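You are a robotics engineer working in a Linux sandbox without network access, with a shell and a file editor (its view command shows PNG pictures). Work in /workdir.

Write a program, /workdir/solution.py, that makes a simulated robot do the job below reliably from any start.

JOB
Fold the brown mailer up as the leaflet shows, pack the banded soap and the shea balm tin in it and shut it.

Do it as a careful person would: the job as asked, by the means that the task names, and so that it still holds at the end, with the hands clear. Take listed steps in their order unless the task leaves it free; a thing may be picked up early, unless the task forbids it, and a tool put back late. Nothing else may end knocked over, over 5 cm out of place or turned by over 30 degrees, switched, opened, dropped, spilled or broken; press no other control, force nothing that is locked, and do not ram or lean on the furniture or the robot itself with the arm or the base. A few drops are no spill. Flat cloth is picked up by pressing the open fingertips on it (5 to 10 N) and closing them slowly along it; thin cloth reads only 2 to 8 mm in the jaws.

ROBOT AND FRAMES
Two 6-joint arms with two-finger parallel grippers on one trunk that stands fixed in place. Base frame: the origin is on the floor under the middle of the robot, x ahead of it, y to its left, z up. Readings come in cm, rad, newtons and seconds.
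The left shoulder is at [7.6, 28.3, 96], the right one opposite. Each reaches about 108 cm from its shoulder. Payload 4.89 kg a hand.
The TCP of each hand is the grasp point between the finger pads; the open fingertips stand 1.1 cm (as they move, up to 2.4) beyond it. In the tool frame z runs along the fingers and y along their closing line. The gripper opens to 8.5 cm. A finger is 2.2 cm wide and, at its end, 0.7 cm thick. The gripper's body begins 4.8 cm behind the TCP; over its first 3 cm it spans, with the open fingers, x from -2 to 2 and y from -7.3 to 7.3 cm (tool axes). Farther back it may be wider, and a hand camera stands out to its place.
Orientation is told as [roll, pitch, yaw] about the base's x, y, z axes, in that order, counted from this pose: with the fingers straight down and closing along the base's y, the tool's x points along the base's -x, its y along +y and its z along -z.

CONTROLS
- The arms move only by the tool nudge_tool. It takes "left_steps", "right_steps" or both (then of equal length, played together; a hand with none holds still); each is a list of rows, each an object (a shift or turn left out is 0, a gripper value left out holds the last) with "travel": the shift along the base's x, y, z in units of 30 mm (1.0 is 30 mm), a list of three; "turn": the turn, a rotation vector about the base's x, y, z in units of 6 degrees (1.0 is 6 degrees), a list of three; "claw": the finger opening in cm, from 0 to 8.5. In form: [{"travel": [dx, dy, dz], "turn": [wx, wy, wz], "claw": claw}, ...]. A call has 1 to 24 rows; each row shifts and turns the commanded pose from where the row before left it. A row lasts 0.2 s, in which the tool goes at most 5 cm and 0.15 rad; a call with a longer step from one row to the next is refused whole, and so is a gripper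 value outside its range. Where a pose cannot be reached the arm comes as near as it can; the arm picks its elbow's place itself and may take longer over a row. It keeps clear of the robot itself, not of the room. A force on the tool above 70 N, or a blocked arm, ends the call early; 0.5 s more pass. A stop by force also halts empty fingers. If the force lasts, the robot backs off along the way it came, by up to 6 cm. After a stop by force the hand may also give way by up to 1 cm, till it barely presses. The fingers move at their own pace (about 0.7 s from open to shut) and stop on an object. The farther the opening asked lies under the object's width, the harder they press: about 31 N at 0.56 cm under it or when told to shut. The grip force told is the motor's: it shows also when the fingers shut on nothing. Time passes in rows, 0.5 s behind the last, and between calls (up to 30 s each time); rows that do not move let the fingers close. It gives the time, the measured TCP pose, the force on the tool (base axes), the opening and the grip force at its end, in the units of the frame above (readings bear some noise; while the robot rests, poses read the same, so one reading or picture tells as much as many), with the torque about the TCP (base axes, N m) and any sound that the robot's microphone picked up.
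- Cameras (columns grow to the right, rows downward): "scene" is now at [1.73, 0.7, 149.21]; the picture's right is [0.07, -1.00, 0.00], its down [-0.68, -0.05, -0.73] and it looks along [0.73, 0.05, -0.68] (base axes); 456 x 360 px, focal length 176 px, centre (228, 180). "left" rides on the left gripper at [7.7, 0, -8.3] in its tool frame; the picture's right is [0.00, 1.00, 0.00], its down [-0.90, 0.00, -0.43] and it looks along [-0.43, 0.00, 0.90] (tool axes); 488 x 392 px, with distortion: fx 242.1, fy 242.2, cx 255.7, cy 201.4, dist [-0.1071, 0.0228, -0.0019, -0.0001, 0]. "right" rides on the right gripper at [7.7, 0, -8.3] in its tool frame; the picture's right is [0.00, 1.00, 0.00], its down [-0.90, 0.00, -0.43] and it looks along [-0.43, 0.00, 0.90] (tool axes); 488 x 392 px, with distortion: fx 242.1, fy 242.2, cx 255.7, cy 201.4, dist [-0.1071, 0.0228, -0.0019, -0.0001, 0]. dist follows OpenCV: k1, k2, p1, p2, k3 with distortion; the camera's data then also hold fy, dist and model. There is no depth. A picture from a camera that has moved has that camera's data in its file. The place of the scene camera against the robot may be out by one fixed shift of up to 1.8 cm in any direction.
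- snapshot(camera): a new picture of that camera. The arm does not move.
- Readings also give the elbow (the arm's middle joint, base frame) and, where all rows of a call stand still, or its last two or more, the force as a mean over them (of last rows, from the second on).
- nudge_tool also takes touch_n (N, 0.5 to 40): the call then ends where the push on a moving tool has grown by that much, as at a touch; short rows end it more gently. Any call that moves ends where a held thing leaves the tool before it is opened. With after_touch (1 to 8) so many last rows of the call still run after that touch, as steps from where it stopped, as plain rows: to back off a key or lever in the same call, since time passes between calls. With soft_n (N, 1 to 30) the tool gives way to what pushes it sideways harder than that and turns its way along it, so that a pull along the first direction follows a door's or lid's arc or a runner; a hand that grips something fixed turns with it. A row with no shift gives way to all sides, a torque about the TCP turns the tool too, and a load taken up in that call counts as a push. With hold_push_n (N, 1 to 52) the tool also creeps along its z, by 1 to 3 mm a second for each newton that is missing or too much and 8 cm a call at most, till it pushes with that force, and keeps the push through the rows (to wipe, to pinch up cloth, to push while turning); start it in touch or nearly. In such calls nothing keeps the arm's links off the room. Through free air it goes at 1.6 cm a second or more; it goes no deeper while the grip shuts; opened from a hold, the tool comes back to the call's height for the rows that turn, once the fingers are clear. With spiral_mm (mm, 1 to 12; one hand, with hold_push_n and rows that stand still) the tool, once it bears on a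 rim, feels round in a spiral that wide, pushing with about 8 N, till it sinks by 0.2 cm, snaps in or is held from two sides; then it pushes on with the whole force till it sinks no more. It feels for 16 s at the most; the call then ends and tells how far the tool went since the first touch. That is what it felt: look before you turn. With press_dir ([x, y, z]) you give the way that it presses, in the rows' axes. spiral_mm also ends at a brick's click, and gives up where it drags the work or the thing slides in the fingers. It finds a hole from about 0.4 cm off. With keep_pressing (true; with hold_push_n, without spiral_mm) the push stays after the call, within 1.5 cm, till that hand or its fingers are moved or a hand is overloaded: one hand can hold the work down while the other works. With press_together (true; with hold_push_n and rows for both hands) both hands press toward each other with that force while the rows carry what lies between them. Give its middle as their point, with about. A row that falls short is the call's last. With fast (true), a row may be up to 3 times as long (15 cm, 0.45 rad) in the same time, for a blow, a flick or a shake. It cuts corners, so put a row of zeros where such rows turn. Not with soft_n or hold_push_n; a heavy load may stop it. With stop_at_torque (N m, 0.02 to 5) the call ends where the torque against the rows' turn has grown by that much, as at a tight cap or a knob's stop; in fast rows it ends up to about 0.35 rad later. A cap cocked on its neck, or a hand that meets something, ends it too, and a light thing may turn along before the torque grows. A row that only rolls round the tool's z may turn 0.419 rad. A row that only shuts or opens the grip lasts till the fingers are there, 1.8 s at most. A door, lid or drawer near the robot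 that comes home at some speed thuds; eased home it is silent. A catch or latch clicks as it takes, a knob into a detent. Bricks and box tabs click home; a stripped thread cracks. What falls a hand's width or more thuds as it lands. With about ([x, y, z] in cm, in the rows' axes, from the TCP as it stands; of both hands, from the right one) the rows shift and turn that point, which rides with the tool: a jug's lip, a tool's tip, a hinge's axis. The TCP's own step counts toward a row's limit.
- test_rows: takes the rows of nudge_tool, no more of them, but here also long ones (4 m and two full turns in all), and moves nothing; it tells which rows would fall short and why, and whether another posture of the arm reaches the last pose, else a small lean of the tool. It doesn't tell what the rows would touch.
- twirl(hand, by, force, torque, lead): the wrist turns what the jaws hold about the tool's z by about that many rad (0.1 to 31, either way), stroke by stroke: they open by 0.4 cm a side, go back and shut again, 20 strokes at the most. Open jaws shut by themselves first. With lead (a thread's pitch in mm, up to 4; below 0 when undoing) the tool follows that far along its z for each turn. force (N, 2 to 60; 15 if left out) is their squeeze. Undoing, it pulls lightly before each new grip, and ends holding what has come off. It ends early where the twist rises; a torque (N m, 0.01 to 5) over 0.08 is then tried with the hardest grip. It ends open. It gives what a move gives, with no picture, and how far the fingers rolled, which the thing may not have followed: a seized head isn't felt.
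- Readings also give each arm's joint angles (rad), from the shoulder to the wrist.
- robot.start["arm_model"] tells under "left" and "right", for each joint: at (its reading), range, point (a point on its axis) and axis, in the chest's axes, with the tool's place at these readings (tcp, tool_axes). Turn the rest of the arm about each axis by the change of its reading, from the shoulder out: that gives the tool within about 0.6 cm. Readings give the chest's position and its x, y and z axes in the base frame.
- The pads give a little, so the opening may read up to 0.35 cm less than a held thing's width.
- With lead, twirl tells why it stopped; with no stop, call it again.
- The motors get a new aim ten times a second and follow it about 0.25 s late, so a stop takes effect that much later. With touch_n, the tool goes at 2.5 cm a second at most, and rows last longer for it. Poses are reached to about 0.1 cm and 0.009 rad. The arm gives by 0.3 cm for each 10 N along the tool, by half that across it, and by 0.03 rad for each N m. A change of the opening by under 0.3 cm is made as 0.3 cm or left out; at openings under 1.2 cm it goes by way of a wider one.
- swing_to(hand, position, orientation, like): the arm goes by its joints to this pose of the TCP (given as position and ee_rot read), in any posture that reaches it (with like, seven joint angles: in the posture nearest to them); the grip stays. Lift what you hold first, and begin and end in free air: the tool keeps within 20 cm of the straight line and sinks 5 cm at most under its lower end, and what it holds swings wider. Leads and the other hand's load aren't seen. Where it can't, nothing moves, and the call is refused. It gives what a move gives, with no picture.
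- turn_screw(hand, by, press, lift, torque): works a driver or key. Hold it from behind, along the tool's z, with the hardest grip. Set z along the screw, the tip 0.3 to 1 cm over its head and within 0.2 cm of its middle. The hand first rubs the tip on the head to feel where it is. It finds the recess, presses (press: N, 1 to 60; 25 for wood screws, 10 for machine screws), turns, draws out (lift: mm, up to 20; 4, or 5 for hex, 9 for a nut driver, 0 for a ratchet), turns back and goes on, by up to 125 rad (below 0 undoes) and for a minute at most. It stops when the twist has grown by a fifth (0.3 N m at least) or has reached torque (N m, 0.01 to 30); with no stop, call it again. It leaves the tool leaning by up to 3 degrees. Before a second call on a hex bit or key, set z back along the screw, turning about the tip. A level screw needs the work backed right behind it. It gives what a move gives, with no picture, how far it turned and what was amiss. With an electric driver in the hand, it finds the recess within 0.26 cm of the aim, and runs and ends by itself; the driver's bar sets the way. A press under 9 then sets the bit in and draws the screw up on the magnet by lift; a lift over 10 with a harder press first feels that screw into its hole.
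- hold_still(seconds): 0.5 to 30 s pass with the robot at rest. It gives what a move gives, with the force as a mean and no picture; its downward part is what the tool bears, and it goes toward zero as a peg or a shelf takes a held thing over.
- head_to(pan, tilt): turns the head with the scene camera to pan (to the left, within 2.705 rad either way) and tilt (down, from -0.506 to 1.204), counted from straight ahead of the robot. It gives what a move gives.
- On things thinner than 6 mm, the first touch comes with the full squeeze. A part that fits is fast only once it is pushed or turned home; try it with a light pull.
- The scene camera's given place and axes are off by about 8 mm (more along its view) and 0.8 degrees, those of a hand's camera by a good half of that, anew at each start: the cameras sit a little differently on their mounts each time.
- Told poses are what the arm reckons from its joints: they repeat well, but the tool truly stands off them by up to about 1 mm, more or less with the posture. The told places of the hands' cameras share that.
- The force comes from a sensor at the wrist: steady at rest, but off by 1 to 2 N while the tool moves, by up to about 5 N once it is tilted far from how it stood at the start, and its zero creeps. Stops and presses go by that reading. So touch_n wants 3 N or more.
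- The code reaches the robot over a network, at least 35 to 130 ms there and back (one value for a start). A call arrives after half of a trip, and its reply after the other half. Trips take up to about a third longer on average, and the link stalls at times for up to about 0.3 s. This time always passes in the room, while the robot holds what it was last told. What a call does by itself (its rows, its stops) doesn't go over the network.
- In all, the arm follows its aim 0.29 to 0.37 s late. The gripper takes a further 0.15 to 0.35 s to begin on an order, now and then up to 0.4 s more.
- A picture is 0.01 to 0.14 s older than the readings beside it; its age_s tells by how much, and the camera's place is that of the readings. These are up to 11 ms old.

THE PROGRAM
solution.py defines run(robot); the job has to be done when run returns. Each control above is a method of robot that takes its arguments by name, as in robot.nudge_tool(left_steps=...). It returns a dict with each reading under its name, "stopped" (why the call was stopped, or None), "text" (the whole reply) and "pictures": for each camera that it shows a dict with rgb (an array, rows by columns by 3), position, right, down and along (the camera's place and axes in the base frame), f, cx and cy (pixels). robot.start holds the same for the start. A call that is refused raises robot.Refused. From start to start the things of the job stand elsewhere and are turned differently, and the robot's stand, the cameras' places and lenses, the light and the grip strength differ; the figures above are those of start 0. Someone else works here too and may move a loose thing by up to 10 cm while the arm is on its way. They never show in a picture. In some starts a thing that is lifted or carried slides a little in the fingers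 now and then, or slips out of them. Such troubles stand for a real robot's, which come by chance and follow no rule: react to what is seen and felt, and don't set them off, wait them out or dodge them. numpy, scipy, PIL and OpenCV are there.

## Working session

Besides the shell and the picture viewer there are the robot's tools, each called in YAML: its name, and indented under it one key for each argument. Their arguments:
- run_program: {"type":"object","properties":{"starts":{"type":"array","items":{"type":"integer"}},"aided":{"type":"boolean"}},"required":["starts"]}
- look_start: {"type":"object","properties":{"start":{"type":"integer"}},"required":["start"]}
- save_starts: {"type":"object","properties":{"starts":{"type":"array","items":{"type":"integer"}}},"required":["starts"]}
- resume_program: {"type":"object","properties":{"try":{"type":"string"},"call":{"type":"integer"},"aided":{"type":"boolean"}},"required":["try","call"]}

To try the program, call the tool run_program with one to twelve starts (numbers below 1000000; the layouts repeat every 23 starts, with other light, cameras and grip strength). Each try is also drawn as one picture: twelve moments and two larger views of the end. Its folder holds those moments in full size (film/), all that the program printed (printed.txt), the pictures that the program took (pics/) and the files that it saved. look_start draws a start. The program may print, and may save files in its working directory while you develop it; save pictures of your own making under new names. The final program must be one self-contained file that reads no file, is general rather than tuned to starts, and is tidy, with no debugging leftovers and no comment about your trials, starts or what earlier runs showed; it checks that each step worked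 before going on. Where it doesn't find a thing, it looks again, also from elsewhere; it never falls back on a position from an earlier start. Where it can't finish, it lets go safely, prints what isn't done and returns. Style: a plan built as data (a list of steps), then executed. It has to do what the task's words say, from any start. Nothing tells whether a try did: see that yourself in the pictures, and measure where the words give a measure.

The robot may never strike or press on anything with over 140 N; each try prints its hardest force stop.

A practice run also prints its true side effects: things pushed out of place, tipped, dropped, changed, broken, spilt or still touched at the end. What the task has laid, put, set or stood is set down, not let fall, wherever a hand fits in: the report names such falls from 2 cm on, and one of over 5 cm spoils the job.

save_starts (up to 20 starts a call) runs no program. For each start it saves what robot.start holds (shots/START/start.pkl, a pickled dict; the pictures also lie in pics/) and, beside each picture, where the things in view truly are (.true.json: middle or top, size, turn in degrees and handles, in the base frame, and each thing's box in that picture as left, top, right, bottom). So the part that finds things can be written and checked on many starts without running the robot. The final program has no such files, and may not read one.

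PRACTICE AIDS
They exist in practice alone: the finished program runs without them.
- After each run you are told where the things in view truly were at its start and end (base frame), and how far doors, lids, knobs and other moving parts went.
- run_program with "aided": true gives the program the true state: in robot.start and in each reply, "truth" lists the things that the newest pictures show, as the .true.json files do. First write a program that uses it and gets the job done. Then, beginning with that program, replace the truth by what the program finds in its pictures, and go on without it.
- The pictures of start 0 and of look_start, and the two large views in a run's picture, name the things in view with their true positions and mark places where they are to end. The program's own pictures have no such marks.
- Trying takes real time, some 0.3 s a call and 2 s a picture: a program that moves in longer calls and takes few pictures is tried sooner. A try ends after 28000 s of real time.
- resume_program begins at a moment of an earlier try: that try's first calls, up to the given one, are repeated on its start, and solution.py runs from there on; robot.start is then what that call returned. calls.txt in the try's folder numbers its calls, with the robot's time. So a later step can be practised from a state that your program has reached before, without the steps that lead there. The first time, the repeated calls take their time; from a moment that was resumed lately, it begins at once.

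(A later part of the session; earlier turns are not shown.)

```bash
cd /workdir && cat src/a_geometry.py src/b_vision.py src/c_arms.py
```

```text
"""Fold the brown mailer, pack the banded soap and the shea balm tin in it and shut it.

Lengths are in cm and angles in degrees. Folds are written in the mailer's frame: the origin lies
under the middle of its base, v runs toward the lid, z up, and u from the side of the NEAR hand,
which has the shorter way to the work, to the side of the FAR hand.
"""
import re
from itertools import product
from typing import Callable, NamedTuple

import cv2
import numpy as np
from scipy.optimize import least_squares
from scipy.spatial.transform import Rotation


class Trouble(Exception):
    """A step did not come out as it should."""


def require(condition, complaint):
    if not condition:
        raise Trouble(complaint)


# ---------------------------------------------------------------- geometry

X, Y, Z = np.eye(3)
NEAR, FAR = SIDES = (-1, 1)


def vec(*values):
    return np.array(values, float)


def unit(vectors):
    return vectors / (np.linalg.norm(vectors, axis=-1, keepdims=True) + 1e-12)


def sin(angle):
    return np.sin(np.radians(angle))


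def cos(angle):
    return np.cos(np.radians(angle))


def heading(angle):
    return vec(cos(angle), sin(angle), 0)


def bearing(vector):
    return np.degrees(np.arctan2(vector[1], vector[0]))


def span(vectors):
    """Level length."""
    return np.hypot(vectors[..., 0], vectors[..., 1])


def sweep(start, end, step):
    """Even values from start to end, at most step apart."""
    return np.linspace(start, end, int(np.ceil(abs(end - start) / step)) + 1)


def shift(*offset):
    matrix = np.eye(4)
    matrix[:3, 3] = offset
    return matrix


def turn(axis, angle, centre=np.zeros(3)):
    matrix = np.eye(4)
    matrix[:3, :3] = cv2.Rodrigues(np.radians(angle) * axis)[0]
    matrix[:3, 3] = centre - matrix[:3, :3] @ centre
    return matrix


def mirror(side):
    return np.diag([side, 1.0, 1.0, 1.0])


def apply(matrix, points):
    return points @ matrix[:3, :3].T + matrix[:3, 3]


def pointing(along, camera_side):
    """Tool axes from the way the fingers point and the side the camera is on."""
    return np.column_stack([camera_side, np.cross(along, camera_side), along])


def leaning(toward, tilt, camera_side):
    """Tool axes of a hand that points down, with its wrist leaning toward a bearing."""
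    return turn(heading(toward + 90), tilt)[:3, :3] @ pointing(-Z, heading(camera_side))


def finger_overhang(claw):
    """How far the fingertips stand beyond the TCP at this opening."""
    return np.sqrt(5.7 ** 2 - (claw / 2 - 0.6) ** 2) - 3.28


class Pose(NamedTuple):
    """A hand: the point midway between its fingertips, its tool axes and its opening."""
    tip: np.ndarray
    axes: np.ndarray
    claw: float = 0.0

    @property
    def tcp(self):
        return self.tip - finger_overhang(self.claw) * self.axes[:, 2]

    def via(self, matrix):
        handedness = np.sign(np.linalg.det(matrix))
        axes = matrix[:3, :3] @ self.axes * [1, handedness, 1]
        return Pose(apply(matrix, self.tip), axes, self.claw)

    def moved(self, *offset):
        return self._replace(tip=self.tip + offset)

    def backed(self, distance):
        return self.moved(*-distance * self.axes[:, 2])

    def opened(self, claw):
        return self._replace(claw=claw)


# ---------------------------------------------------------------- the mailer's cut

CARD = 0.3
WALL_HINGE, WALL_END = 5.15, 10.95
TUCK_HINGE, TUCK_END = 20.9, 25.9
SIDE_HINGE, TOP_HINGE, INNER_HINGE, SIDE_END = 8.8, 14.6, 15.25, 20.75
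EAR_HINGE, EAR_END = 8.5, 13.1
WING_HINGE, WING_END = 7.7, 12.45


class Panel(NamedTuple):
    """A piece of card. Its hinge joins its first and last corner; outward points away from it."""
    parent: object
    outward: np.ndarray
    corners: np.ndarray


def cut_panels():
    def across(parent, outward, *half):
        return Panel(parent, outward, vec(*half, *[(-u, v) for u, v in half[::-1]]))

    def along(parent, side, *half):
        return flap(parent, side, 1, *half, *[(u, -v) for u, v in half[::-1]])

    def flap(parent, side, end, *corners):
        return Panel(parent, side * X, vec(*corners) * [side, end])

    ear = (EAR_HINGE, 5.45), (EAR_END, 5.45), (EAR_END, 9.15), (10.6, 10.6), (EAR_HINGE, 10.6)
    wing = ((WING_HINGE, 11.1), (9.75, 12.0), (11.35, 13.5), (WING_END, 15.4), (WING_END, 18.4),
            (WING_HINGE, 20.1))
    panels = {
        "base": across(None, Y, (SIDE_HINGE, -WALL_HINGE), (SIDE_HINGE, WALL_HINGE)),
        "front": across("base", -Y, (EAR_HINGE, -WALL_HINGE), (EAR_HINGE, -WALL_END)),
        "back": across("base", Y, (EAR_HINGE, WALL_HINGE), (EAR_HINGE, WALL_END)),
        "lid": across("back", Y, (WING_HINGE, WALL_END), (WING_HINGE, TUCK_HINGE)),
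        "tuck": across("lid", Y, (7.15, TUCK_HINGE), (7.15, 24.1), (6.6, 25.35), (5.35, TUCK_END)),
    }
    for side in SIDES:
        panels["outer", side] = along("base", side, (SIDE_HINGE, WALL_HINGE), (TOP_HINGE, WALL_HINGE))
        panels["top", side] = along(("outer", side), side, (TOP_HINGE, 4.8), (INNER_HINGE, 4.8))
        panels["inner", side] = along(("top", side), side, (INNER_HINGE, 4.8), (SIDE_END, 4.55))
        panels["front ear", side] = flap("front", side, -1, *ear)
        panels["back ear", side] = flap("back", side, 1, *ear)
        panels["wing", side] = flap("lid", side, 1, *wing)
    return panels


PANELS = cut_panels()


def lifted(points, height):
    return np.insert(points, 2, height, axis=-1)


def folding(name, angles):
    """What the folds do to a panel of the flat blank."""
    parent, outward, corners = PANELS[name]
    if parent is None:
        return np.eye(4)
    hinge = vec(outward[1], -outward[0], 0)
    return folding(parent, angles) @ turn(hinge, angles.get(name, 0), vec(*corners[0], CARD / 2))


def placing(state):
    """From the mailer's frame to the robot's. A state holds its place and its folds' angles."""
    origin = shift(state["x"], state["y"], state["z"])
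    return origin @ turn(Z, state["yaw"]) @ mirror(state["handedness"])


def rim_of(panel):
    """Points along a panel's edges other than its hinge, and the outward normals there."""
    points, normals = [], []
    corners = lifted(panel.corners, CARD / 2)
    for start, end in zip(corners, corners[1:]):
        normal = unit(np.cross(end - start, Z))
        normal *= np.sign(normal @ (start - corners.mean(axis=0)))
        for share in sweep(0, 1, 0.45 / span(end - start))[1:-1]:
            points.append(start + share * (end - start))
            normals.append(normal)
    return np.array(points), np.array(normals)


RIMS = {name: rim_of(panel) for name, panel in PANELS.items()}


# ---------------------------------------------------------------- seeing

MOUNT = tuple(("mount", axis) for axis in range(6))
PLACE = ("x", "y", "yaw")
DARK = -1.35


class Look(NamedTuple):
    """How a thing is told from above: a colour, the shape that bears it and that shape's height."""
    colour: tuple
    leeway: tuple
    polygons: list
    height: float
    cell: float
    yaws: range


BLANK = Look((0.16, 0.235, -0.5), (0.09, 0.12, 0.6), [panel.corners for panel in PANELS.values()],
             CARD, 0.8, range(-180, 180, 4))
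BAND = Look((-0.21, 0.23, -0.45), (0.15, 0.17, 0.55),
            [vec((-1.35, -2.5), (1.35, -2.5), (1.35, 2.5), (-1.35, 2.5))], 2.0, 0.2, range(0, 180, 3))
LABEL = Look((0.25, 0.03, -0.15), (0.12, 0.1, 0.6),
             [vec(*[1.9 * heading(angle)[:2] for angle in range(0, 360, 20)])], 1.8, 0.2, range(1))


class Picture:
    """A picture in colours relative to white: log of red to green, green to blue, brightness."""

    def __init__(self, shot):
        self.shot = shot
        self.told = shift(*shot["position"])
        self.told[:3, :3] = np.column_stack([shot["right"], shot["down"], shot["along"]])
        logs = np.log(cv2.GaussianBlur(np.float32(shot["rgb"]), (0, 0), 0.7) + 6)
        red, green, blue = cv2.split(logs)
        colours = np.dstack([red - green, green - blue, green])
        self.colours = colours - np.median(colours[green >= np.percentile(green, 70)], axis=0)

    def camera(self, state):
        """The camera's place, corrected for how it sits on its mount."""
        error = vec(*[state.get(key, 0) for key in MOUNT])
        return self.told @ shift(*error[:3]) @ turn(unit(error[3:]), np.linalg.norm(error[3:]))

    def pixels(self, points, state):
        seen = apply(np.linalg.inv(self.camera(state)), points)
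        x, y = np.moveaxis(np.clip(seen[..., :2] / np.maximum(seen[..., 2:], 0.1), -2, 2), -1, 0)
        k1, k2, p1, p2, k3 = self.shot.get("dist", np.zeros(5))
        r2 = x * x + y * y
        gain = 1 + r2 * (k1 + r2 * (k2 + r2 * k3)) + 2 * (p1 * y + p2 * x)
        column = self.shot["f"] * (x * gain + p2 * r2) + self.shot["cx"]
        row = self.shot.get("fy", self.shot["f"]) * (y * gain + p1 * r2) + self.shot["cy"]
        return np.stack([column, row], axis=-1)

    def at_pixels(self, pixels):
        """The colours at a table of pixels; all beyond the picture is dark."""
        return cv2.remap(self.colours, np.float32(pixels), None, cv2.INTER_LINEAR,
                         borderValue=(0, 0, 2 * DARK))

    def at(self, points, state):
        return self.at_pixels(self.pixels(points, state))


def likeness(colours, look):
    return np.float32(np.exp(-(((colours - look.colour) / look.leeway) ** 4).sum(axis=-1)))


def level_grid(centre, radius, cell):
    steps = cell * np.arange(-round(radius / cell), round(radius / cell) + 1)
    return centre + lifted(np.dstack(np.meshgrid(steps, steps)), 0)


def filled(shape, polygons, fineness=4):
    """How much of each pixel the polygons cover."""
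    mask = np.zeros((shape[0] * fineness, shape[1] * fineness), np.uint8)
    for polygon in polygons:
        cv2.fillPoly(mask, [np.int32(np.round((polygon + 0.5) * fineness - 0.5))], 255)
    return np.float32(cv2.resize(mask, (shape[1], shape[0]), interpolation=cv2.INTER_AREA)) / 255


class Find(NamedTuple):
    score: float
    place: np.ndarray
    yaw: float


def search(picture, look, centre, radius, state):
    """The best match for a thing that lies within radius of centre; 1 is a perfect score."""
    half = int(max(span(polygon).max() for polygon in look.polygons) / look.cell) + 7
    grid = level_grid(centre, radius + half * look.cell, look.cell)
    evidence = likeness(picture.at(grid + look.height * Z, state), look)
    finds = []
    for yaw in look.yaws:
        polygons = [polygon @ turn(Z, -yaw)[:2, :2] / look.cell + half for polygon in look.polygons]
        inside = filled((2 * half + 1,) * 2, polygons)
        around = cv2.dilate(inside, cv2.getStructuringElement(cv2.MORPH_ELLIPSE, (11, 11))) - inside
        stencil = inside / inside.sum() - around / around.sum()
        _, score, _, (column, row) = cv2.minMaxLoc(cv2.matchTemplate(evidence, stencil, cv2.TM_CCORR))
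        finds.append(Find(score, grid[row + half, column + half], yaw))
    return max(finds, key=lambda find: find.score)


def silhouette(picture, state):
    frame = placing(state)
    polygons = [apply(frame @ folding(name, state), lifted(panel.corners, CARD / 2))
                for name, panel in PANELS.items()]
    return filled(picture.colours.shape, [picture.pixels(points, state) for points in polygons], 1)


def fit_roughly(picture, state, free):
    """Change the free entries of a state until the mailer covers what looks like card."""
    evidence = (2 * likeness(picture.colours, BLANK) - 1) * (picture.colours[..., 2] > -0.9)

    def overlap(trial):
        return (silhouette(picture, trial) * evidence).sum()

    best = overlap(state)
    for stride, key, sign in product((2, 1, 1, 0.5, 0.5, 0.25), free, (-1, 1)):
        for _ in range(6):
            trial = {**state, key: state.get(key, 0) + sign * stride * (1 if key in tuple("xyz") else 4)}
            if overlap(trial) <= best + 5:
                break
            state, best = trial, overlap(trial)
    return state


class Edges:
    """Where a picture shows the outline of the mailer, sought near where a state has it."""

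    def __init__(self, picture, state, reach):
        self.picture = picture
        self.points, tangents = {}, {}
        for name, (points, normals) in RIMS.items():
            eye = (np.linalg.inv(placing(state) @ folding(name, state)) @ picture.camera(state))[:3, 3]
            far_face = np.sign(((eye - points) * normals).sum(axis=1)) * np.sign(eye[2])
            self.points[name] = points - np.outer(far_face, CARD / 2 * Z)
            tangents[name] = self.points[name] + 0.1 * np.cross(normals, Z)
        self.owners = [name for name, points in self.points.items() for _ in points]
        expected = self.project(self.points, state)
        self.normals = unit(self.project(tangents, state) - expected)[:, ::-1] * [1, -1]
        offsets = sweep(-reach - 2, reach + 2, 0.5)
        lines = np.float32(expected[:, None] + offsets[:, None] * self.normals[:, None])
        covered = cv2.remap(silhouette(picture, state), lines, None, cv2.INTER_LINEAR)
        sense = covered[:, offsets < -2.5].mean(axis=1) - covered[:, offsets > 2.5].mean(axis=1)
        self.normals *= np.sign(sense)[:, None]
        colours = picture.at_pixels(expected[:, None] + offsets[:, None] * self.normals[:, None])
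        inner, outer = colours[:, :4].mean(axis=1), colours[:, -4:].mean(axis=1)
        self.visible = (abs(sense) > 0.9) & (np.minimum(inner, outer)[:, 2] > DARK)
        self.found = (self.visible & (span(inner - BLANK.colour) < 0.11) & (span(outer) < 0.11)
                      & (colours[..., 2].min(axis=1) > DARK - 0.3))
        tint = np.exp(colours[..., 2] / 2) * colours[..., :2].sum(axis=-1)
        tint -= tint[:, -4:].mean(axis=1, keepdims=True)
        share = np.clip(2 * tint / np.maximum(tint[:, :4].mean(axis=1, keepdims=True), 0.01) - 0.5, 0, 1)
        self.seen = expected + (offsets[0] - 0.25 + 0.5 * share.sum(axis=1))[:, None] * self.normals

    def project(self, points, state):
        frame = placing(state)
        placed = [apply(frame @ folding(name, state), points[name]) for name in points]
        return self.picture.pixels(np.vstack(placed), state)

    def misses(self, state):
        """By how many pixels the seen outline lies outside that of a state."""
        return ((self.seen - self.project(self.points, state)) * self.normals).sum(axis=1)

    def agreement(self, state, names=PANELS):
        """The share of these panels' visible outline that lies where a state has it."""
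        asked = self.visible & [owner in names for owner in self.owners]
        return (asked & self.found & (abs(self.misses(state)) < 2.5)).sum() / max(asked.sum(), 8)


def fit_finely(pictures, state, free):
    """Change the free entries of a state until the mailer's outline fits all the pictures."""
    before = vec(*[state.get(key, 0) for key in free])
    leeway = vec(*[0.15 if key in MOUNT else 3 for key in free])
    values = before
    for reach in (8, 4, 3):
        outlines = [Edges(picture, state, reach) for picture in pictures]

        def errors(guess):
            trial = {**state, **dict(zip(free, guess))}
            misses = [edges.misses(trial)[edges.found] for edges in outlines]
            return np.concatenate([*misses, (guess - before) / leeway])

        values = least_squares(errors, values, loss="soft_l1", f_scale=0.7, max_nfev=15).x
        state = {**state, **dict(zip(free, values))}
    return state


def find_table_edge(pictures, state, shoulders):
    """The table's frame: x runs along its front edge, y inward, z up from its top."""
    centre = placing(state)[:3, 3]
    depths = sweep(-32, 6, 0.2)
    grid = lifted(np.dstack(np.meshgrid(sweep(-40, 40, 0.5), depths)), 0)

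    def best_line(yaw):
        frame = shift(*centre) @ turn(Z, yaw)
        contrast = 0
        for picture in pictures:
            colours = picture.at(apply(frame, grid), state)
            grey = (span(colours) < 0.1) & (colours[..., 2] > DARK)
            rise = np.clip(colours[4:, :, 2] - colours[:-4, :, 2], -0.12, 0.12) / 0.12
            contrast += (rise * (grey[4:] & grey[:-4])).mean(axis=1) / len(pictures)
        contrast = np.convolve(contrast, np.ones(3) / 3, "same")
        contrast *= depths[2:-2] > apply(np.linalg.inv(frame), shoulders)[:, 1].max()
        return contrast.max(), yaw, frame @ shift(0, depths[2 + contrast.argmax()], 0)

    yaw = state["yaw"]
    for leeway, step in ((65, 1), (1, 0.2)):
        lines = map(best_line, sweep(yaw - leeway, yaw + leeway, step))
        score, yaw, table = max(lines, key=lambda line: line[0])
    require(score > 0.12, "the table's edge is not to be seen")
    return table


def bare_room(picture, grid, state):
    """For each point of a level grid, the distance to the nearest that is not plain white."""
    colours = cv2.blur(picture.at(grid, state), (2, 2))
    ripple = cv2.morphologyEx(colours[..., 2], cv2.MORPH_GRADIENT, np.ones((3, 3)))
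    bare = (span(colours) < 0.1) & (colours[..., 2] > -0.6) & (ripple < 0.12)
    bare = cv2.medianBlur(np.uint8(bare), 3)
    return cv2.distanceTransform(bare, cv2.DIST_L2, 5) * span(grid[0, 1] - grid[0, 0])


# ---------------------------------------------------------------- moving

HANDS = ("left", "right")
HAND_DOWN = np.diag([-1.0, 1.0, -1.0])
HAND_CAMERA = vec(7.7, 0, -8.3)
CLEAR_SIGHT = vec(-sin(11), 0, cos(11))
ARM_LENGTH, ARM_OFFSET, WRIST_LINK, TOOL_LENGTH = 81.7, 13.4, 10.0, 24.2
ROLL_LIMIT = 170
ROWS_PER_CALL, ROW_TURN = 24, 8.0


class Posture(NamedTuple):
    """An arm at a pose: the reach it has left, its last joint's angle, and where its wrist is."""
    slack: float
    roll: float
    wrist: np.ndarray


def turn_vector(start, end):
    return Rotation.from_matrix(end @ start.T).as_rotvec(degrees=True)


class Arms:
    """Moves the hands through poses that are given in the robot's frame."""

    def __init__(self, robot):
        self.robot, self.reply = robot, robot.start
        self.shoulders = {
            hand: np.add(self.reply["chest position"], self.reply["arm_model"][hand]["point"][0])
            for hand in HANDS}
        self.aim = {hand: self.measured(hand, min(self.width(hand), 8.5)) for hand in HANDS}
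        self.clicks = 0

    def width(self, hand):
        return self.reply[hand + "_gripper_width"]

    def force(self, hand):
        return vec(*self.reply[hand + "_force"])

    def measured(self, hand, claw):
        axes = Rotation.from_euler("xyz", self.reply[hand + "_ee_rot"]).as_matrix() @ HAND_DOWN
        return Pose(vec(*self.reply[hand + "_position"]), axes, claw).backed(-finger_overhang(claw))

    def posture(self, hand, pose):
        along, inward = pose.axes[:, 2], -1 if hand == "left" else 1
        centre = pose.tcp - TOOL_LENGTH * along - self.shoulders[hand]
        swing = bearing(centre) - inward * np.degrees(np.arcsin(min(1, ARM_OFFSET / span(centre))))
        link = unit(np.cross(along, heading(swing + 90)))
        knuckle = centre - WRIST_LINK * link
        forearm = knuckle - inward * ARM_OFFSET * heading(swing + 90)
        return Posture(ARM_LENGTH - np.linalg.norm(forearm), -bearing(-link @ pose.axes),
                       self.shoulders[hand] + vec(centre, knuckle, forearm))

    def blend(self, hand, start, end):
        """The poses from start to end as a function of 0..1, and the angle that they turn by.

        The hand rolls whichever way keeps the last joint within its range."""
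        normal = np.cross(start.axes[:, 2], end.axes[:, 2])
        tilt = bearing((start.axes[:, 2] @ end.axes[:, 2], np.linalg.norm(normal)))
        roll = turn_vector(turn(unit(normal), tilt)[:3, :3] @ start.axes, end.axes) @ end.axes[:, 2]

        def at(share):
            axes = turn(unit(normal), share * tilt)[:3, :3] @ start.axes @ turn(Z, share * roll)[:3, :3]
            tcp = start.tcp + share * (end.tcp - start.tcp)
            return Pose(tcp, axes, end.claw).backed(-finger_overhang(end.claw))

        joint = np.unwrap(np.radians([self.posture(hand, at(share)).roll for share in sweep(0, 1, 0.25)]))
        roll -= 360 * round(joint[-1] / (2 * np.pi))
        return at, np.hypot(tilt, roll)

    def tracks(self, ways, stride):
        """One pose for each row and hand. A hand without a way keeps its aim, and so its push."""
        tracks = {hand: [self.aim[hand]] for hand in HANDS}
        for goals in zip(*ways.values()):
            starts = {hand: tracks[hand][-1] for hand in HANDS}
            ends = {**starts, **dict(zip(ways, goals))}
            blends = {hand: self.blend(hand, starts[hand], ends[hand]) for hand in HANDS}
            length = max(np.linalg.norm(ends[hand].tcp - starts[hand].tcp) for hand in HANDS)
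            angle = max(angle for _, angle in blends.values())
            for share in sweep(0, 1, 1 / max(length / stride, angle / ROW_TURN, 1))[1:]:
                for hand, (at, _) in blends.items():
                    tracks[hand].append(at(share))
        return {hand: track[1:] for hand, track in tracks.items()}

    def rows(self, hand, track):
        rows = []
        for start, end in zip([self.aim[hand], *track], track):
            rows.append({"travel": ((end.tcp - start.tcp) / 3).tolist(),
                         "turn": (turn_vector(start.axes, end.axes) / 6).tolist()})
            if end.claw != start.claw:
                rows[-1]["claw"] = float(end.claw)
        return rows

    def move(self, ways, stride=3.5, **options):
        """Take each hand through its list of poses; tell whether a touch ended that early."""
        tracks, done = self.tracks(ways, stride), 0
        while done < len(tracks["left"]):
            part = {hand: track[done:done + ROWS_PER_CALL] for hand, track in tracks.items()}
            rows = {hand + "_steps": self.rows(hand, part[hand]) for hand in HANDS}
            self.take(self.robot.nudge_tool(**rows, **options))
            stopped, text = self.reply["stopped"], self.reply["text"]
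            if not stopped and "reach" not in text:
                self.aim = {hand: part[hand][-1] for hand in HANDS}
                done += ROWS_PER_CALL
                continue
            named_row = re.search(r"row (\d+)", text)
            row = int(named_row.group(1)) - 1 if named_row else len(part["left"]) - 1
            self.aim = {hand: self.measured(hand, part[hand][row].claw) for hand in HANDS}
            require(stopped, "a pose is out of reach")
            if "as much as was" in stopped:
                return True
            require("left the tool" in stopped, stopped)
            done += row
        return False

    def wait(self, seconds):
        self.take(self.robot.hold_still(seconds=seconds))

    def take(self, reply):
        self.reply = reply
        self.clicks += "click" in reply["text"]

    def snap(self, camera):
        return Picture(self.robot.snapshot(camera=camera)["pictures"][camera])

    def viewpoint(self, hand, target, distance, camera_side, least_tilt=0):
        """The steepest pose within reach from which the hand's camera sees a target well."""
        toward = bearing(self.shoulders[hand] - target)
        for tilt in range(least_tilt, 65, 5):
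            axes = leaning(toward, tilt, camera_side)
            pose = Pose(target - axes @ (distance * CLEAR_SIGHT + HAND_CAMERA), axes).backed(-2.4)
            if self.posture(hand, pose).slack > 1.5:
                return pose
        raise Trouble("no view is within reach")
```

```bash
cd /workdir && cat src/d_job.py
```

```text
# ---------------------------------------------------------------- what is known as the job goes on

class Item(NamedTuple):
    """A thing to pack. Its grips are (closing direction from its yaw, width)."""
    name: str
    look: Look
    radius: float
    grips: tuple
    side: int


SOAP = Item("the banded soap", BAND, 4.1, ((90, 5.0), (270, 5.0), (0, 6.6), (180, 6.6)), FAR)
TIN = Item("the shea balm tin", LABEL, 2.3, tuple((way, 4.6) for way in range(0, 360, 10)), NEAR)
ITEMS = (SOAP, TIN)
GOOD_MATCH = 0.5


class Job:
    def __init__(self, robot):
        self.robot, self.arms = robot, Arms(robot)
        self.hands = dict(zip(SIDES, HANDS))
        self.state = {}        # the mailer's place and folds, and the near camera's mount
        self.table = None      # the table's frame, with x from NEAR to FAR
        self.work = None       # where the mailer is to be folded, in the table's frame
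        self.free_span = None  # the stretch of the table's x that is clear of other things
        self.overview = None   # a picture of all that stretch
        self.items = {}        # where each item was last seen
        self.holder = None     # the side whose hand has hold of the mailer

    @property
    def frame(self):
        return placing(self.state)

    @property
    def near(self):
        return self.hands[NEAR]

    def here(self, side):
        return self.arms.aim[self.hands[side]].via(np.linalg.inv(self.frame))

    def width(self, side):
        return self.arms.width(self.hands[side])

    def push(self, side):
        """How hard that side's hand presses down."""
        return self.arms.force(self.hands[side])[2]

    def move_both(self, ways, **options):
        ways = {self.hands[side]: [pose.via(self.frame) for pose in way] for side, way in ways.items()}
        return self.arms.move(ways, **options)

    def move(self, side, way, **options):
        return self.move_both({side: way}, **options)

    def work_side(self, side, way, **options):
        """Make a move that is written for the FAR side on either side."""
        return self.move(side, [pose.via(mirror(side)) for pose in way], **options)

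    def set_claw(self, side, claw):
        pose = self.here(side)
        self.move(side, [pose.opened(claw).backed(finger_overhang(pose.claw) - finger_overhang(claw))])

    def look(self, target, distance, camera_side, side=NEAR, least_tilt=0):
        """Rise, go to where a point of the robot's frame is in view, and take a picture."""
        hand = self.hands[side]
        start, view = self.arms.aim[hand], self.arms.viewpoint(hand, target, distance, camera_side, least_tilt)
        rise = max(0, 0.6 * (view.tip[2] - start.tip[2]))
        raised = start.moved(0, 0, rise)
        way = [raised, view] if self.arms.posture(hand, raised).slack > 1 else [view]
        self.arms.move({hand: way}, stride=4.5)
        return self.arms.snap(hand)

    def look_at_mailer(self, point, distance, camera_side, **options):
        camera_side = bearing(self.frame[:3, :3] @ heading(camera_side))
        return self.look(apply(self.frame, vec(*point)), distance, camera_side, **options)

    def look_at_table(self, x, y, distance):
        return self.look(apply(self.table, vec(x, y, 0)), distance, bearing(-self.table[:3, 1]))

    def on_table(self, points):
        return apply(np.linalg.inv(self.table), points)


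def rest_hand(job, side):
    """Draw a hand back toward its shoulder, out of the other's way."""
    hand = job.hands[side]
    shoulder = job.arms.shoulders[hand]
    outward = bearing(job.arms.aim[hand].tip - shoulder)
    pose = Pose(shoulder + 44 * heading(outward) + 6 * Z, leaning(0, 0, outward + 180))
    job.arms.move({hand: [pose]}, stride=4.5)


# ---------------------------------------------------------------- steps: taking stock

def spot_blank(job):
    """Find the flat mailer with the head camera and give the hands their parts."""
    picture = Picture(job.robot.start["pictures"]["scene"])
    for pan in (0, 0.6, -0.6, None):
        finds = [search(picture, BLANK, vec(65, 0, height), 70, {}) for height in range(60, 96, 5)]
        best = max(finds, key=lambda find: find.score)
        if best.score > GOOD_MATCH:
            break
        require(pan is not None, "the mailer is not to be seen")
        for side in SIDES:
            rest_hand(job, side)
        job.robot.head_to(pan=pan, tilt=0.8)
        picture = job.arms.snap("scene")
    hands = sorted(HANDS, key=lambda hand: span(job.arms.shoulders[hand] - best.place))
    job.hands = dict(zip(SIDES, hands))
    job.state = dict(zip("xyz", best.place), yaw=best.yaw, handedness=1 if job.near == "left" else -1)
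    rest_hand(job, FAR)


def refind_blank(job):
    """Find the flat mailer from above, wherever it has got to."""
    for camera_side in (270, 200, 340):
        picture = job.look_at_mailer((0, 4, 0), 48, camera_side)
        best = search(picture, BLANK, job.frame[:3, 3], 16, job.state)
        if best.score > GOOD_MATCH:
            state = {**job.state, "x": best.place[0], "y": best.place[1], "yaw": best.yaw}
            free = PLACE if MOUNT[0] in state else (*PLACE, "z")
            job.state = fit_finely([picture], fit_roughly(picture, state, free), free)
            return picture
    raise Trouble("the mailer is not to be seen")


def survey(job):
    """Measure the mailer, the camera's mount and the table from three views and one touch."""
    pictures = [refind_blank(job), job.look_at_mailer((-6, 9, 0), 34, 180),
                job.look_at_mailer((6, -2, 0), 34, 345)]
    job.state = fit_finely(pictures, job.state, (*PLACE, "z", *MOUNT))
    agreements = [Edges(picture, job.state, 3).agreement(job.state) for picture in pictures]
    require(min(agreements) > 0.5, "the views of the mailer disagree")
    job.table = find_table_edge(pictures, job.state, vec(*job.arms.shoulders.values()))
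    job.table = job.table @ mirror(job.state["handedness"])
    job.overview = job.look_at_table(0, 16, 58)
    choose_work_place(job)
    job.state["z"] = job.table[2, 3] = feel_table(job, parking_spot(job, TIN))
    job.state = fit_finely(pictures, job.state, (*PLACE, *MOUNT))


def feel_table(job, spot):
    pose = Pose(spot, leaning(0, 0, bearing(-job.table[:3, 1])))
    job.arms.move({job.near: [pose.moved(0, 0, 14), pose.moved(0, 0, 5), pose.moved(0, 0, 3)]})
    touched = job.arms.move({job.near: [pose.moved(0, 0, -2)]}, stride=0.22, touch_n=4)
    height = job.arms.aim[job.near].tip[2]
    job.arms.move({job.near: [pose.moved(0, 0, 12)]})
    require(touched and abs(height - spot[2]) < 1.6, "the table is not where it was seen")
    return height


PRESS_POINT = vec(7.3, -10.0, CARD)
PRESS_LEVER = 3.8


def choose_work_place(job):
    """A place that suits both arms and lets the front wall jut out over the table's edge."""
    xs = sweep(-50, 50, 0.5)
    strip = lifted(np.dstack(np.meshgrid(xs, sweep(5, 27, 0.5))), 0)
    brightness = job.overview.at(apply(job.table, strip), job.state)[..., 2]
    taken = xs[((brightness < -0.85) & (brightness > 1.9 * DARK)).mean(axis=0) > 0.5]
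    job.free_span = max(taken[taken < -15], default=xs[0]), min(taken[taken > 15], default=xs[-1])
    shoulders = job.on_table(vec(*job.arms.shoulders.values()))

    def place_at(x):
        ways = (shoulders - (x, 8, 0)) * (1, 1, 0)
        yaw = np.clip(bearing(unit(ways).sum(axis=0)) + 90, -30, 0)
        elbow_room = min(x - job.free_span[0], job.free_span[1] - x) - 34 * cos(yaw)
        depth = -apply(turn(Z, yaw), PRESS_POINT)[1] - PRESS_LEVER
        cost = span(ways).max() + 0.15 * abs(x) - 5 * min(elbow_room, 0)
        return cost, shift(x, depth, 0) @ turn(Z, yaw)

    job.work = min(map(place_at, sweep(-20, 20, 1)), key=lambda option: option[0])[1]


# ---------------------------------------------------------------- steps: the soap and the tin

OUTLINE = np.vstack([points for points, _ in RIMS.values()])
HAND_LANES = vec(*[(u, 0, 0) for u in range(-32, 33)], *[(u, 16, 0) for u in range(-24, 8)])


def distance_to(points, others):
    return span(points[..., None, :] - others).min(axis=-1)


def clearance(job, points):
    """How far points of the table's frame lie from the mailer and from the hands that fold it."""
    taken = [job.on_table(apply(job.frame, OUTLINE[::3])), apply(job.work, OUTLINE[::3]),
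             apply(job.work, HAND_LANES)]
    return distance_to(points, np.vstack(taken))


def handy(job, place):
    """Whether the near hand can get over a place with its fingers straight down."""
    slack = job.arms.posture(job.near, Pose(place + 10 * Z, HAND_DOWN)).slack
    return 3 < slack < 50


def parking_spot(job, item):
    """A bare spot on the table that is out of the way and close at hand."""
    grid = level_grid(vec(0, 25, 0), 50, 0.5)
    room = bare_room(job.overview, apply(job.table, grid), job.state)[::2, ::2]
    grid = grid[::2, ::2]
    others = [find.place for name, find in job.items.items() if name != item.name]
    fits = ((abs(grid[..., 0] - job.work[0, 3]) < 28) & (abs(grid[..., 1] - 27) < 19)
            & (room > 4.5) & (clearance(job, grid) > item.radius + 2.5))
    if others:
        fits &= distance_to(grid, job.on_table(vec(*others))) > 11
    spots = grid[fits]
    cost = span(spots - apply(job.work, vec(-30, 10, 0))) - 6 * np.minimum(room[fits], 7.5)
    for spot in apply(job.table, spots[np.argsort(cost)]):
        if handy(job, spot):
            return spot
    raise Trouble("there is no free spot on the table")


def sight_item(job, item, picture, centre, radius):
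    find = search(picture, item.look, centre, radius, job.state)
    if find.score > GOOD_MATCH and 0 < job.on_table(find.place)[1] < 56:
        job.items[item.name] = find
        return True
    return False


def locate_item(job, item):
    """Look closely where the item was last seen; failing that, look all over the table."""
    for x in (None, 0, 22, -22):
        if x is not None:
            sight_item(job, item, job.look_at_table(x, 20, 52), apply(job.table, vec(x, 20, 0)), 36)
        if item.name in job.items:
            place = job.items[item.name].place
            picture = job.look(place, 28, bearing(job.arms.shoulders[job.near] - place))
            if sight_item(job, item, picture, place, 14):
                return job.items[item.name]
    raise Trouble(item.name + " is not to be seen")


def grasp_at(place, axes, width):
    """The grasp whose pads come down to just above the table, on either side of a place."""
    low_corner = 1.1 * axes[:, 0] * np.clip(-3 * axes[2, 0], -1, 1)
    return Pose(place + 0.45 * Z - low_corner, axes, width)


def strain(job, pose):
    """How unfit the near arm is for coming to a pose along its fingers; 0 if it does that well."""
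    total = 0
    for stage in (pose, pose.backed(9)):
        slack, roll, wrist = job.arms.posture(job.near, stage)
        depth = job.on_table(wrist)[:, 1].max() - max(job.on_table(pose.tip)[1], 34)
        total += (4 * max(0, 1.2 - slack) + max(0, abs(roll) - ROLL_LIMIT) + 0.3 * max(0, depth)
                  + max(0, job.state["z"] + 9 - wrist[:, 2].min()))
    return total


def best_grasp(job, item, find, grips):
    options = []
    for (way, width), tilt in product(grips, range(-60, 16, 5)):
        camera_side = find.yaw + way + 90
        pose = grasp_at(find.place, leaning(camera_side, tilt, camera_side), width)
        awkward = abs(job.arms.posture(job.near, pose).roll) / 200 + abs(tilt) / 20 + width / 2
        options.append((strain(job, pose) + awkward, pose))
    return min(options, key=lambda option: option[0])[1]


def require_held(job, item, grasp):
    require(abs(job.width(NEAR) - grasp.claw) < 0.7, item.name + " is not in the fingers")


def pick_up(job, item, grips):
    """Grip an item, after a last look from close by. Returns the grasp, in the robot's frame."""
    find = locate_item(job, item)
    for _ in range(3):
        grasp = best_grasp(job, item, find, grips)
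        wide = min(grasp.claw + 2.8, 8.5)
        around = grasp.opened(wide).backed(finger_overhang(grasp.claw) - finger_overhang(wide))
        job.arms.move({job.near: [around.backed(9).moved(0, 0, 3), around.backed(4).moved(0, 0, 1)]})
        require(sight_item(job, item, job.arms.snap(job.near), find.place, 12), item.name + " has gone")
        before, find = find, job.items[item.name]
        if span(find.place - before.place) < 0.8 and abs(sin(find.yaw - before.yaw)) < 0.2:
            job.arms.move({job.near: [around]}, stride=1.2)
            job.set_claw(NEAR, grasp.claw - 1.3)
            require_held(job, item, grasp)
            return grasp
    raise Trouble(item.name + " does not lie still")


def carry_and_set_down(job, item, way, goal):
    """Carry the held item through some poses, lower it at the goal until it rests, and let go."""
    def squeezed(pose):
        claw = job.arms.aim[job.near].claw
        return pose.opened(claw).backed(finger_overhang(pose.claw) - finger_overhang(claw))

    job.arms.move({job.near: [squeezed(pose) for pose in way]}, stride=2.5)
    require_held(job, item, goal)
    job.arms.move({job.near: [squeezed(goal.moved(0, 0, -0.7))]}, stride=0.4, touch_n=4)
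    job.set_claw(NEAR, min(goal.claw + 1.0, 8.5))
    job.arms.move({job.near: [job.arms.aim[job.near].backed(9)]}, stride=2)


def clear_away(job, item):
    """Move an item off the mailer and out of the hands' way, to where it is easy to pick up."""
    for other in ITEMS:
        if other.name not in job.items:
            sight_item(job, other, job.overview, apply(job.table, vec(0, 10, 0)), 46)
    place = locate_item(job, item).place
    if handy(job, place) and clearance(job, job.on_table(place)) > item.radius + 2:
        return
    spot = parking_spot(job, item)
    grasp = pick_up(job, item, item.grips)
    find = job.items[item.name]
    goals = [(angle, grasp.via(shift(*spot - find.place) @ turn(Z, angle, find.place)))
             for angle in range(-120, 121, 10)]
    roll = job.arms.posture(job.near, grasp).roll
    _, goal = min(goals, key=lambda option: strain(job, option[1])
                  + abs(job.arms.posture(job.near, option[1]).roll - roll) / 100)
    carry_and_set_down(job, item, [grasp.backed(1).moved(0, 0, 2.2), goal.moved(0, 0, 2.8)], goal)
    job.items[item.name] = find._replace(place=spot)
    require(sight_item(job, item, job.arms.snap(job.near), spot, 3), item.name + " is not where it was put")


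def lies_inside(job, item):
    """Look into the open mailer for an item."""
    picture = job.look_at_mailer((0, 1.5, 0), 34, 270)
    find = search(picture, item.look, apply(job.frame, CARD * Z), 8, job.state)
    u, v, _ = apply(np.linalg.inv(job.frame), find.place)
    return find.score > 0.3 and abs(u) < 6 and abs(v) < 3.5


def pack(job, item):
    """Set an item down in its half of the mailer. The hand leans so that it clears the side wall."""
    grasp = pick_up(job, item, [grip for grip in item.grips if grip[1] <= 5])
    lifted_grasp = grasp.moved(0, 0, 3)
    side = np.sign(apply(np.linalg.inv(job.frame), grasp.tip)[0])
    upright = Pose(vec(20 * side, 0, 3.5), leaning(0, 0, 270), grasp.claw)
    goal = Pose(vec(3.3 * item.side, 0.2, 1.2), leaning(0, -12 * item.side, 270), grasp.claw)
    way = [upright, upright.moved(-3 * side, -2, 4), goal.moved(0, -2, 6.5), goal.backed(6.3), goal.backed(2)]
    carry_and_set_down(job, item, [lifted_grasp] + [pose.via(job.frame) for pose in way], goal.via(job.frame))
    job.move(NEAR, [job.here(NEAR).moved(0, -3, 3)])
    require(lies_inside(job, item), item.name + " is not in the mailer")


# ---------------------------------------------------------------- steps: sliding the blank

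class Push(NamedTuple):
    """A fingertip in a notch of the blank turns it about a pivot; points are complex numbers."""
    notch: complex
    pivot: complex
    angle: float
    length: float


def possible_pushes():
    centre, gyration = 6.0j, 13.3
    pushes = []
    for u, v, slant, length in product((-1, 1), (-1, 1), (-45, -22, 0, 22, 45),
                                       (0.7, 1.4, 2.2, 3, 4, 5, 6.5, 8, 10, 12, 14)):
        notch = complex(u * EAR_END, v * WALL_HINGE)
        force = -complex(u, v) / np.sqrt(2) * np.exp(1j * np.radians(slant))
        spin = ((notch - centre).conjugate() * force).imag / gyration ** 2
        pivot = centre + 1j * force / spin
        pushes.append(Push(notch, pivot, np.sign(spin) * length / abs(notch - pivot), length))
    return pushes


def next_push(job):
    """The first of the best two pushes toward the work place, or None if the blank is there."""
    pushes = possible_pushes()
    _, pivots, angles, lengths = map(np.array, zip(*pushes))
    turns = np.exp(1j * angles)
    now = np.linalg.inv(job.table) @ job.frame
    place, facing = complex(*now[:2, 3]), complex(*now[:2, 0])

    def miss(places, facings):
        offset = places - complex(*job.work[:2, 3])
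        twist = np.angle(facings / complex(*job.work[:2, 0]), deg=True)
        return np.sqrt((offset.imag / 0.6) ** 2 + (twist / 3) ** 2 + np.maximum(abs(offset.real) - 1.5, 0) ** 2)

    if miss(place, facing) < 1:
        return None
    places, facings = place + pivots * (1 - turns) * facing, facing * turns
    first = miss(places, facings)
    second = miss(places[:, None] + pivots * (1 - turns) * facings[:, None], facings[:, None] * turns)
    cost = np.minimum(first, (second + 0.02 * lengths).min(axis=1) + 0.5) + 0.02 * (lengths + first)
    outlines = places[:, None] + facings[:, None] * (OUTLINE @ (1, 1j, 0))
    gaps = [places.imag - 4.5, 39 - outlines.imag.max(axis=1),
            outlines.real.min(axis=1) - job.free_span[0] - 1.5,
            job.free_span[1] - 1.5 - outlines.real.max(axis=1)]
    for item in ITEMS:
        spot = job.on_table(job.items[item.name].place) @ (1, 1j, 0)
        gaps.append(abs(outlines - spot).min(axis=1) - item.radius - 1)
    return pushes[np.argmin(cost - 10 * np.minimum(gaps, 0).sum(axis=0))]


def slide_blank(job):
    """Slide the blank to the work place with a fingertip, looking again after each push."""
    for _ in range(8):
        refind_blank(job)
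        push = next_push(job)
        if push is None:
            return
        notch, pivot = (vec(point.real, point.imag, 0) for point in push[:2])
        out = np.sign(notch)
        finger = Pose(notch + out * (1.1, 0.7, 0), leaning(0, 0, 180))
        turns = [turn(Z, np.degrees(push.angle) * share, pivot) for share in sweep(0, 1, 1 / push.length)]
        way = [finger.moved(*0.6 * out + height * Z) for height in (9, 2, 0.8, 0, 0)]
        way += [finger.via(matrix) for matrix in turns]
        way += [finger.moved(*offset).via(turns[-1]) for offset in (0 * out, 0.3 * out, 0.3 * out + 6 * Z)]
        job.move(NEAR, way)
    raise Trouble("the mailer does not slide into place")
```

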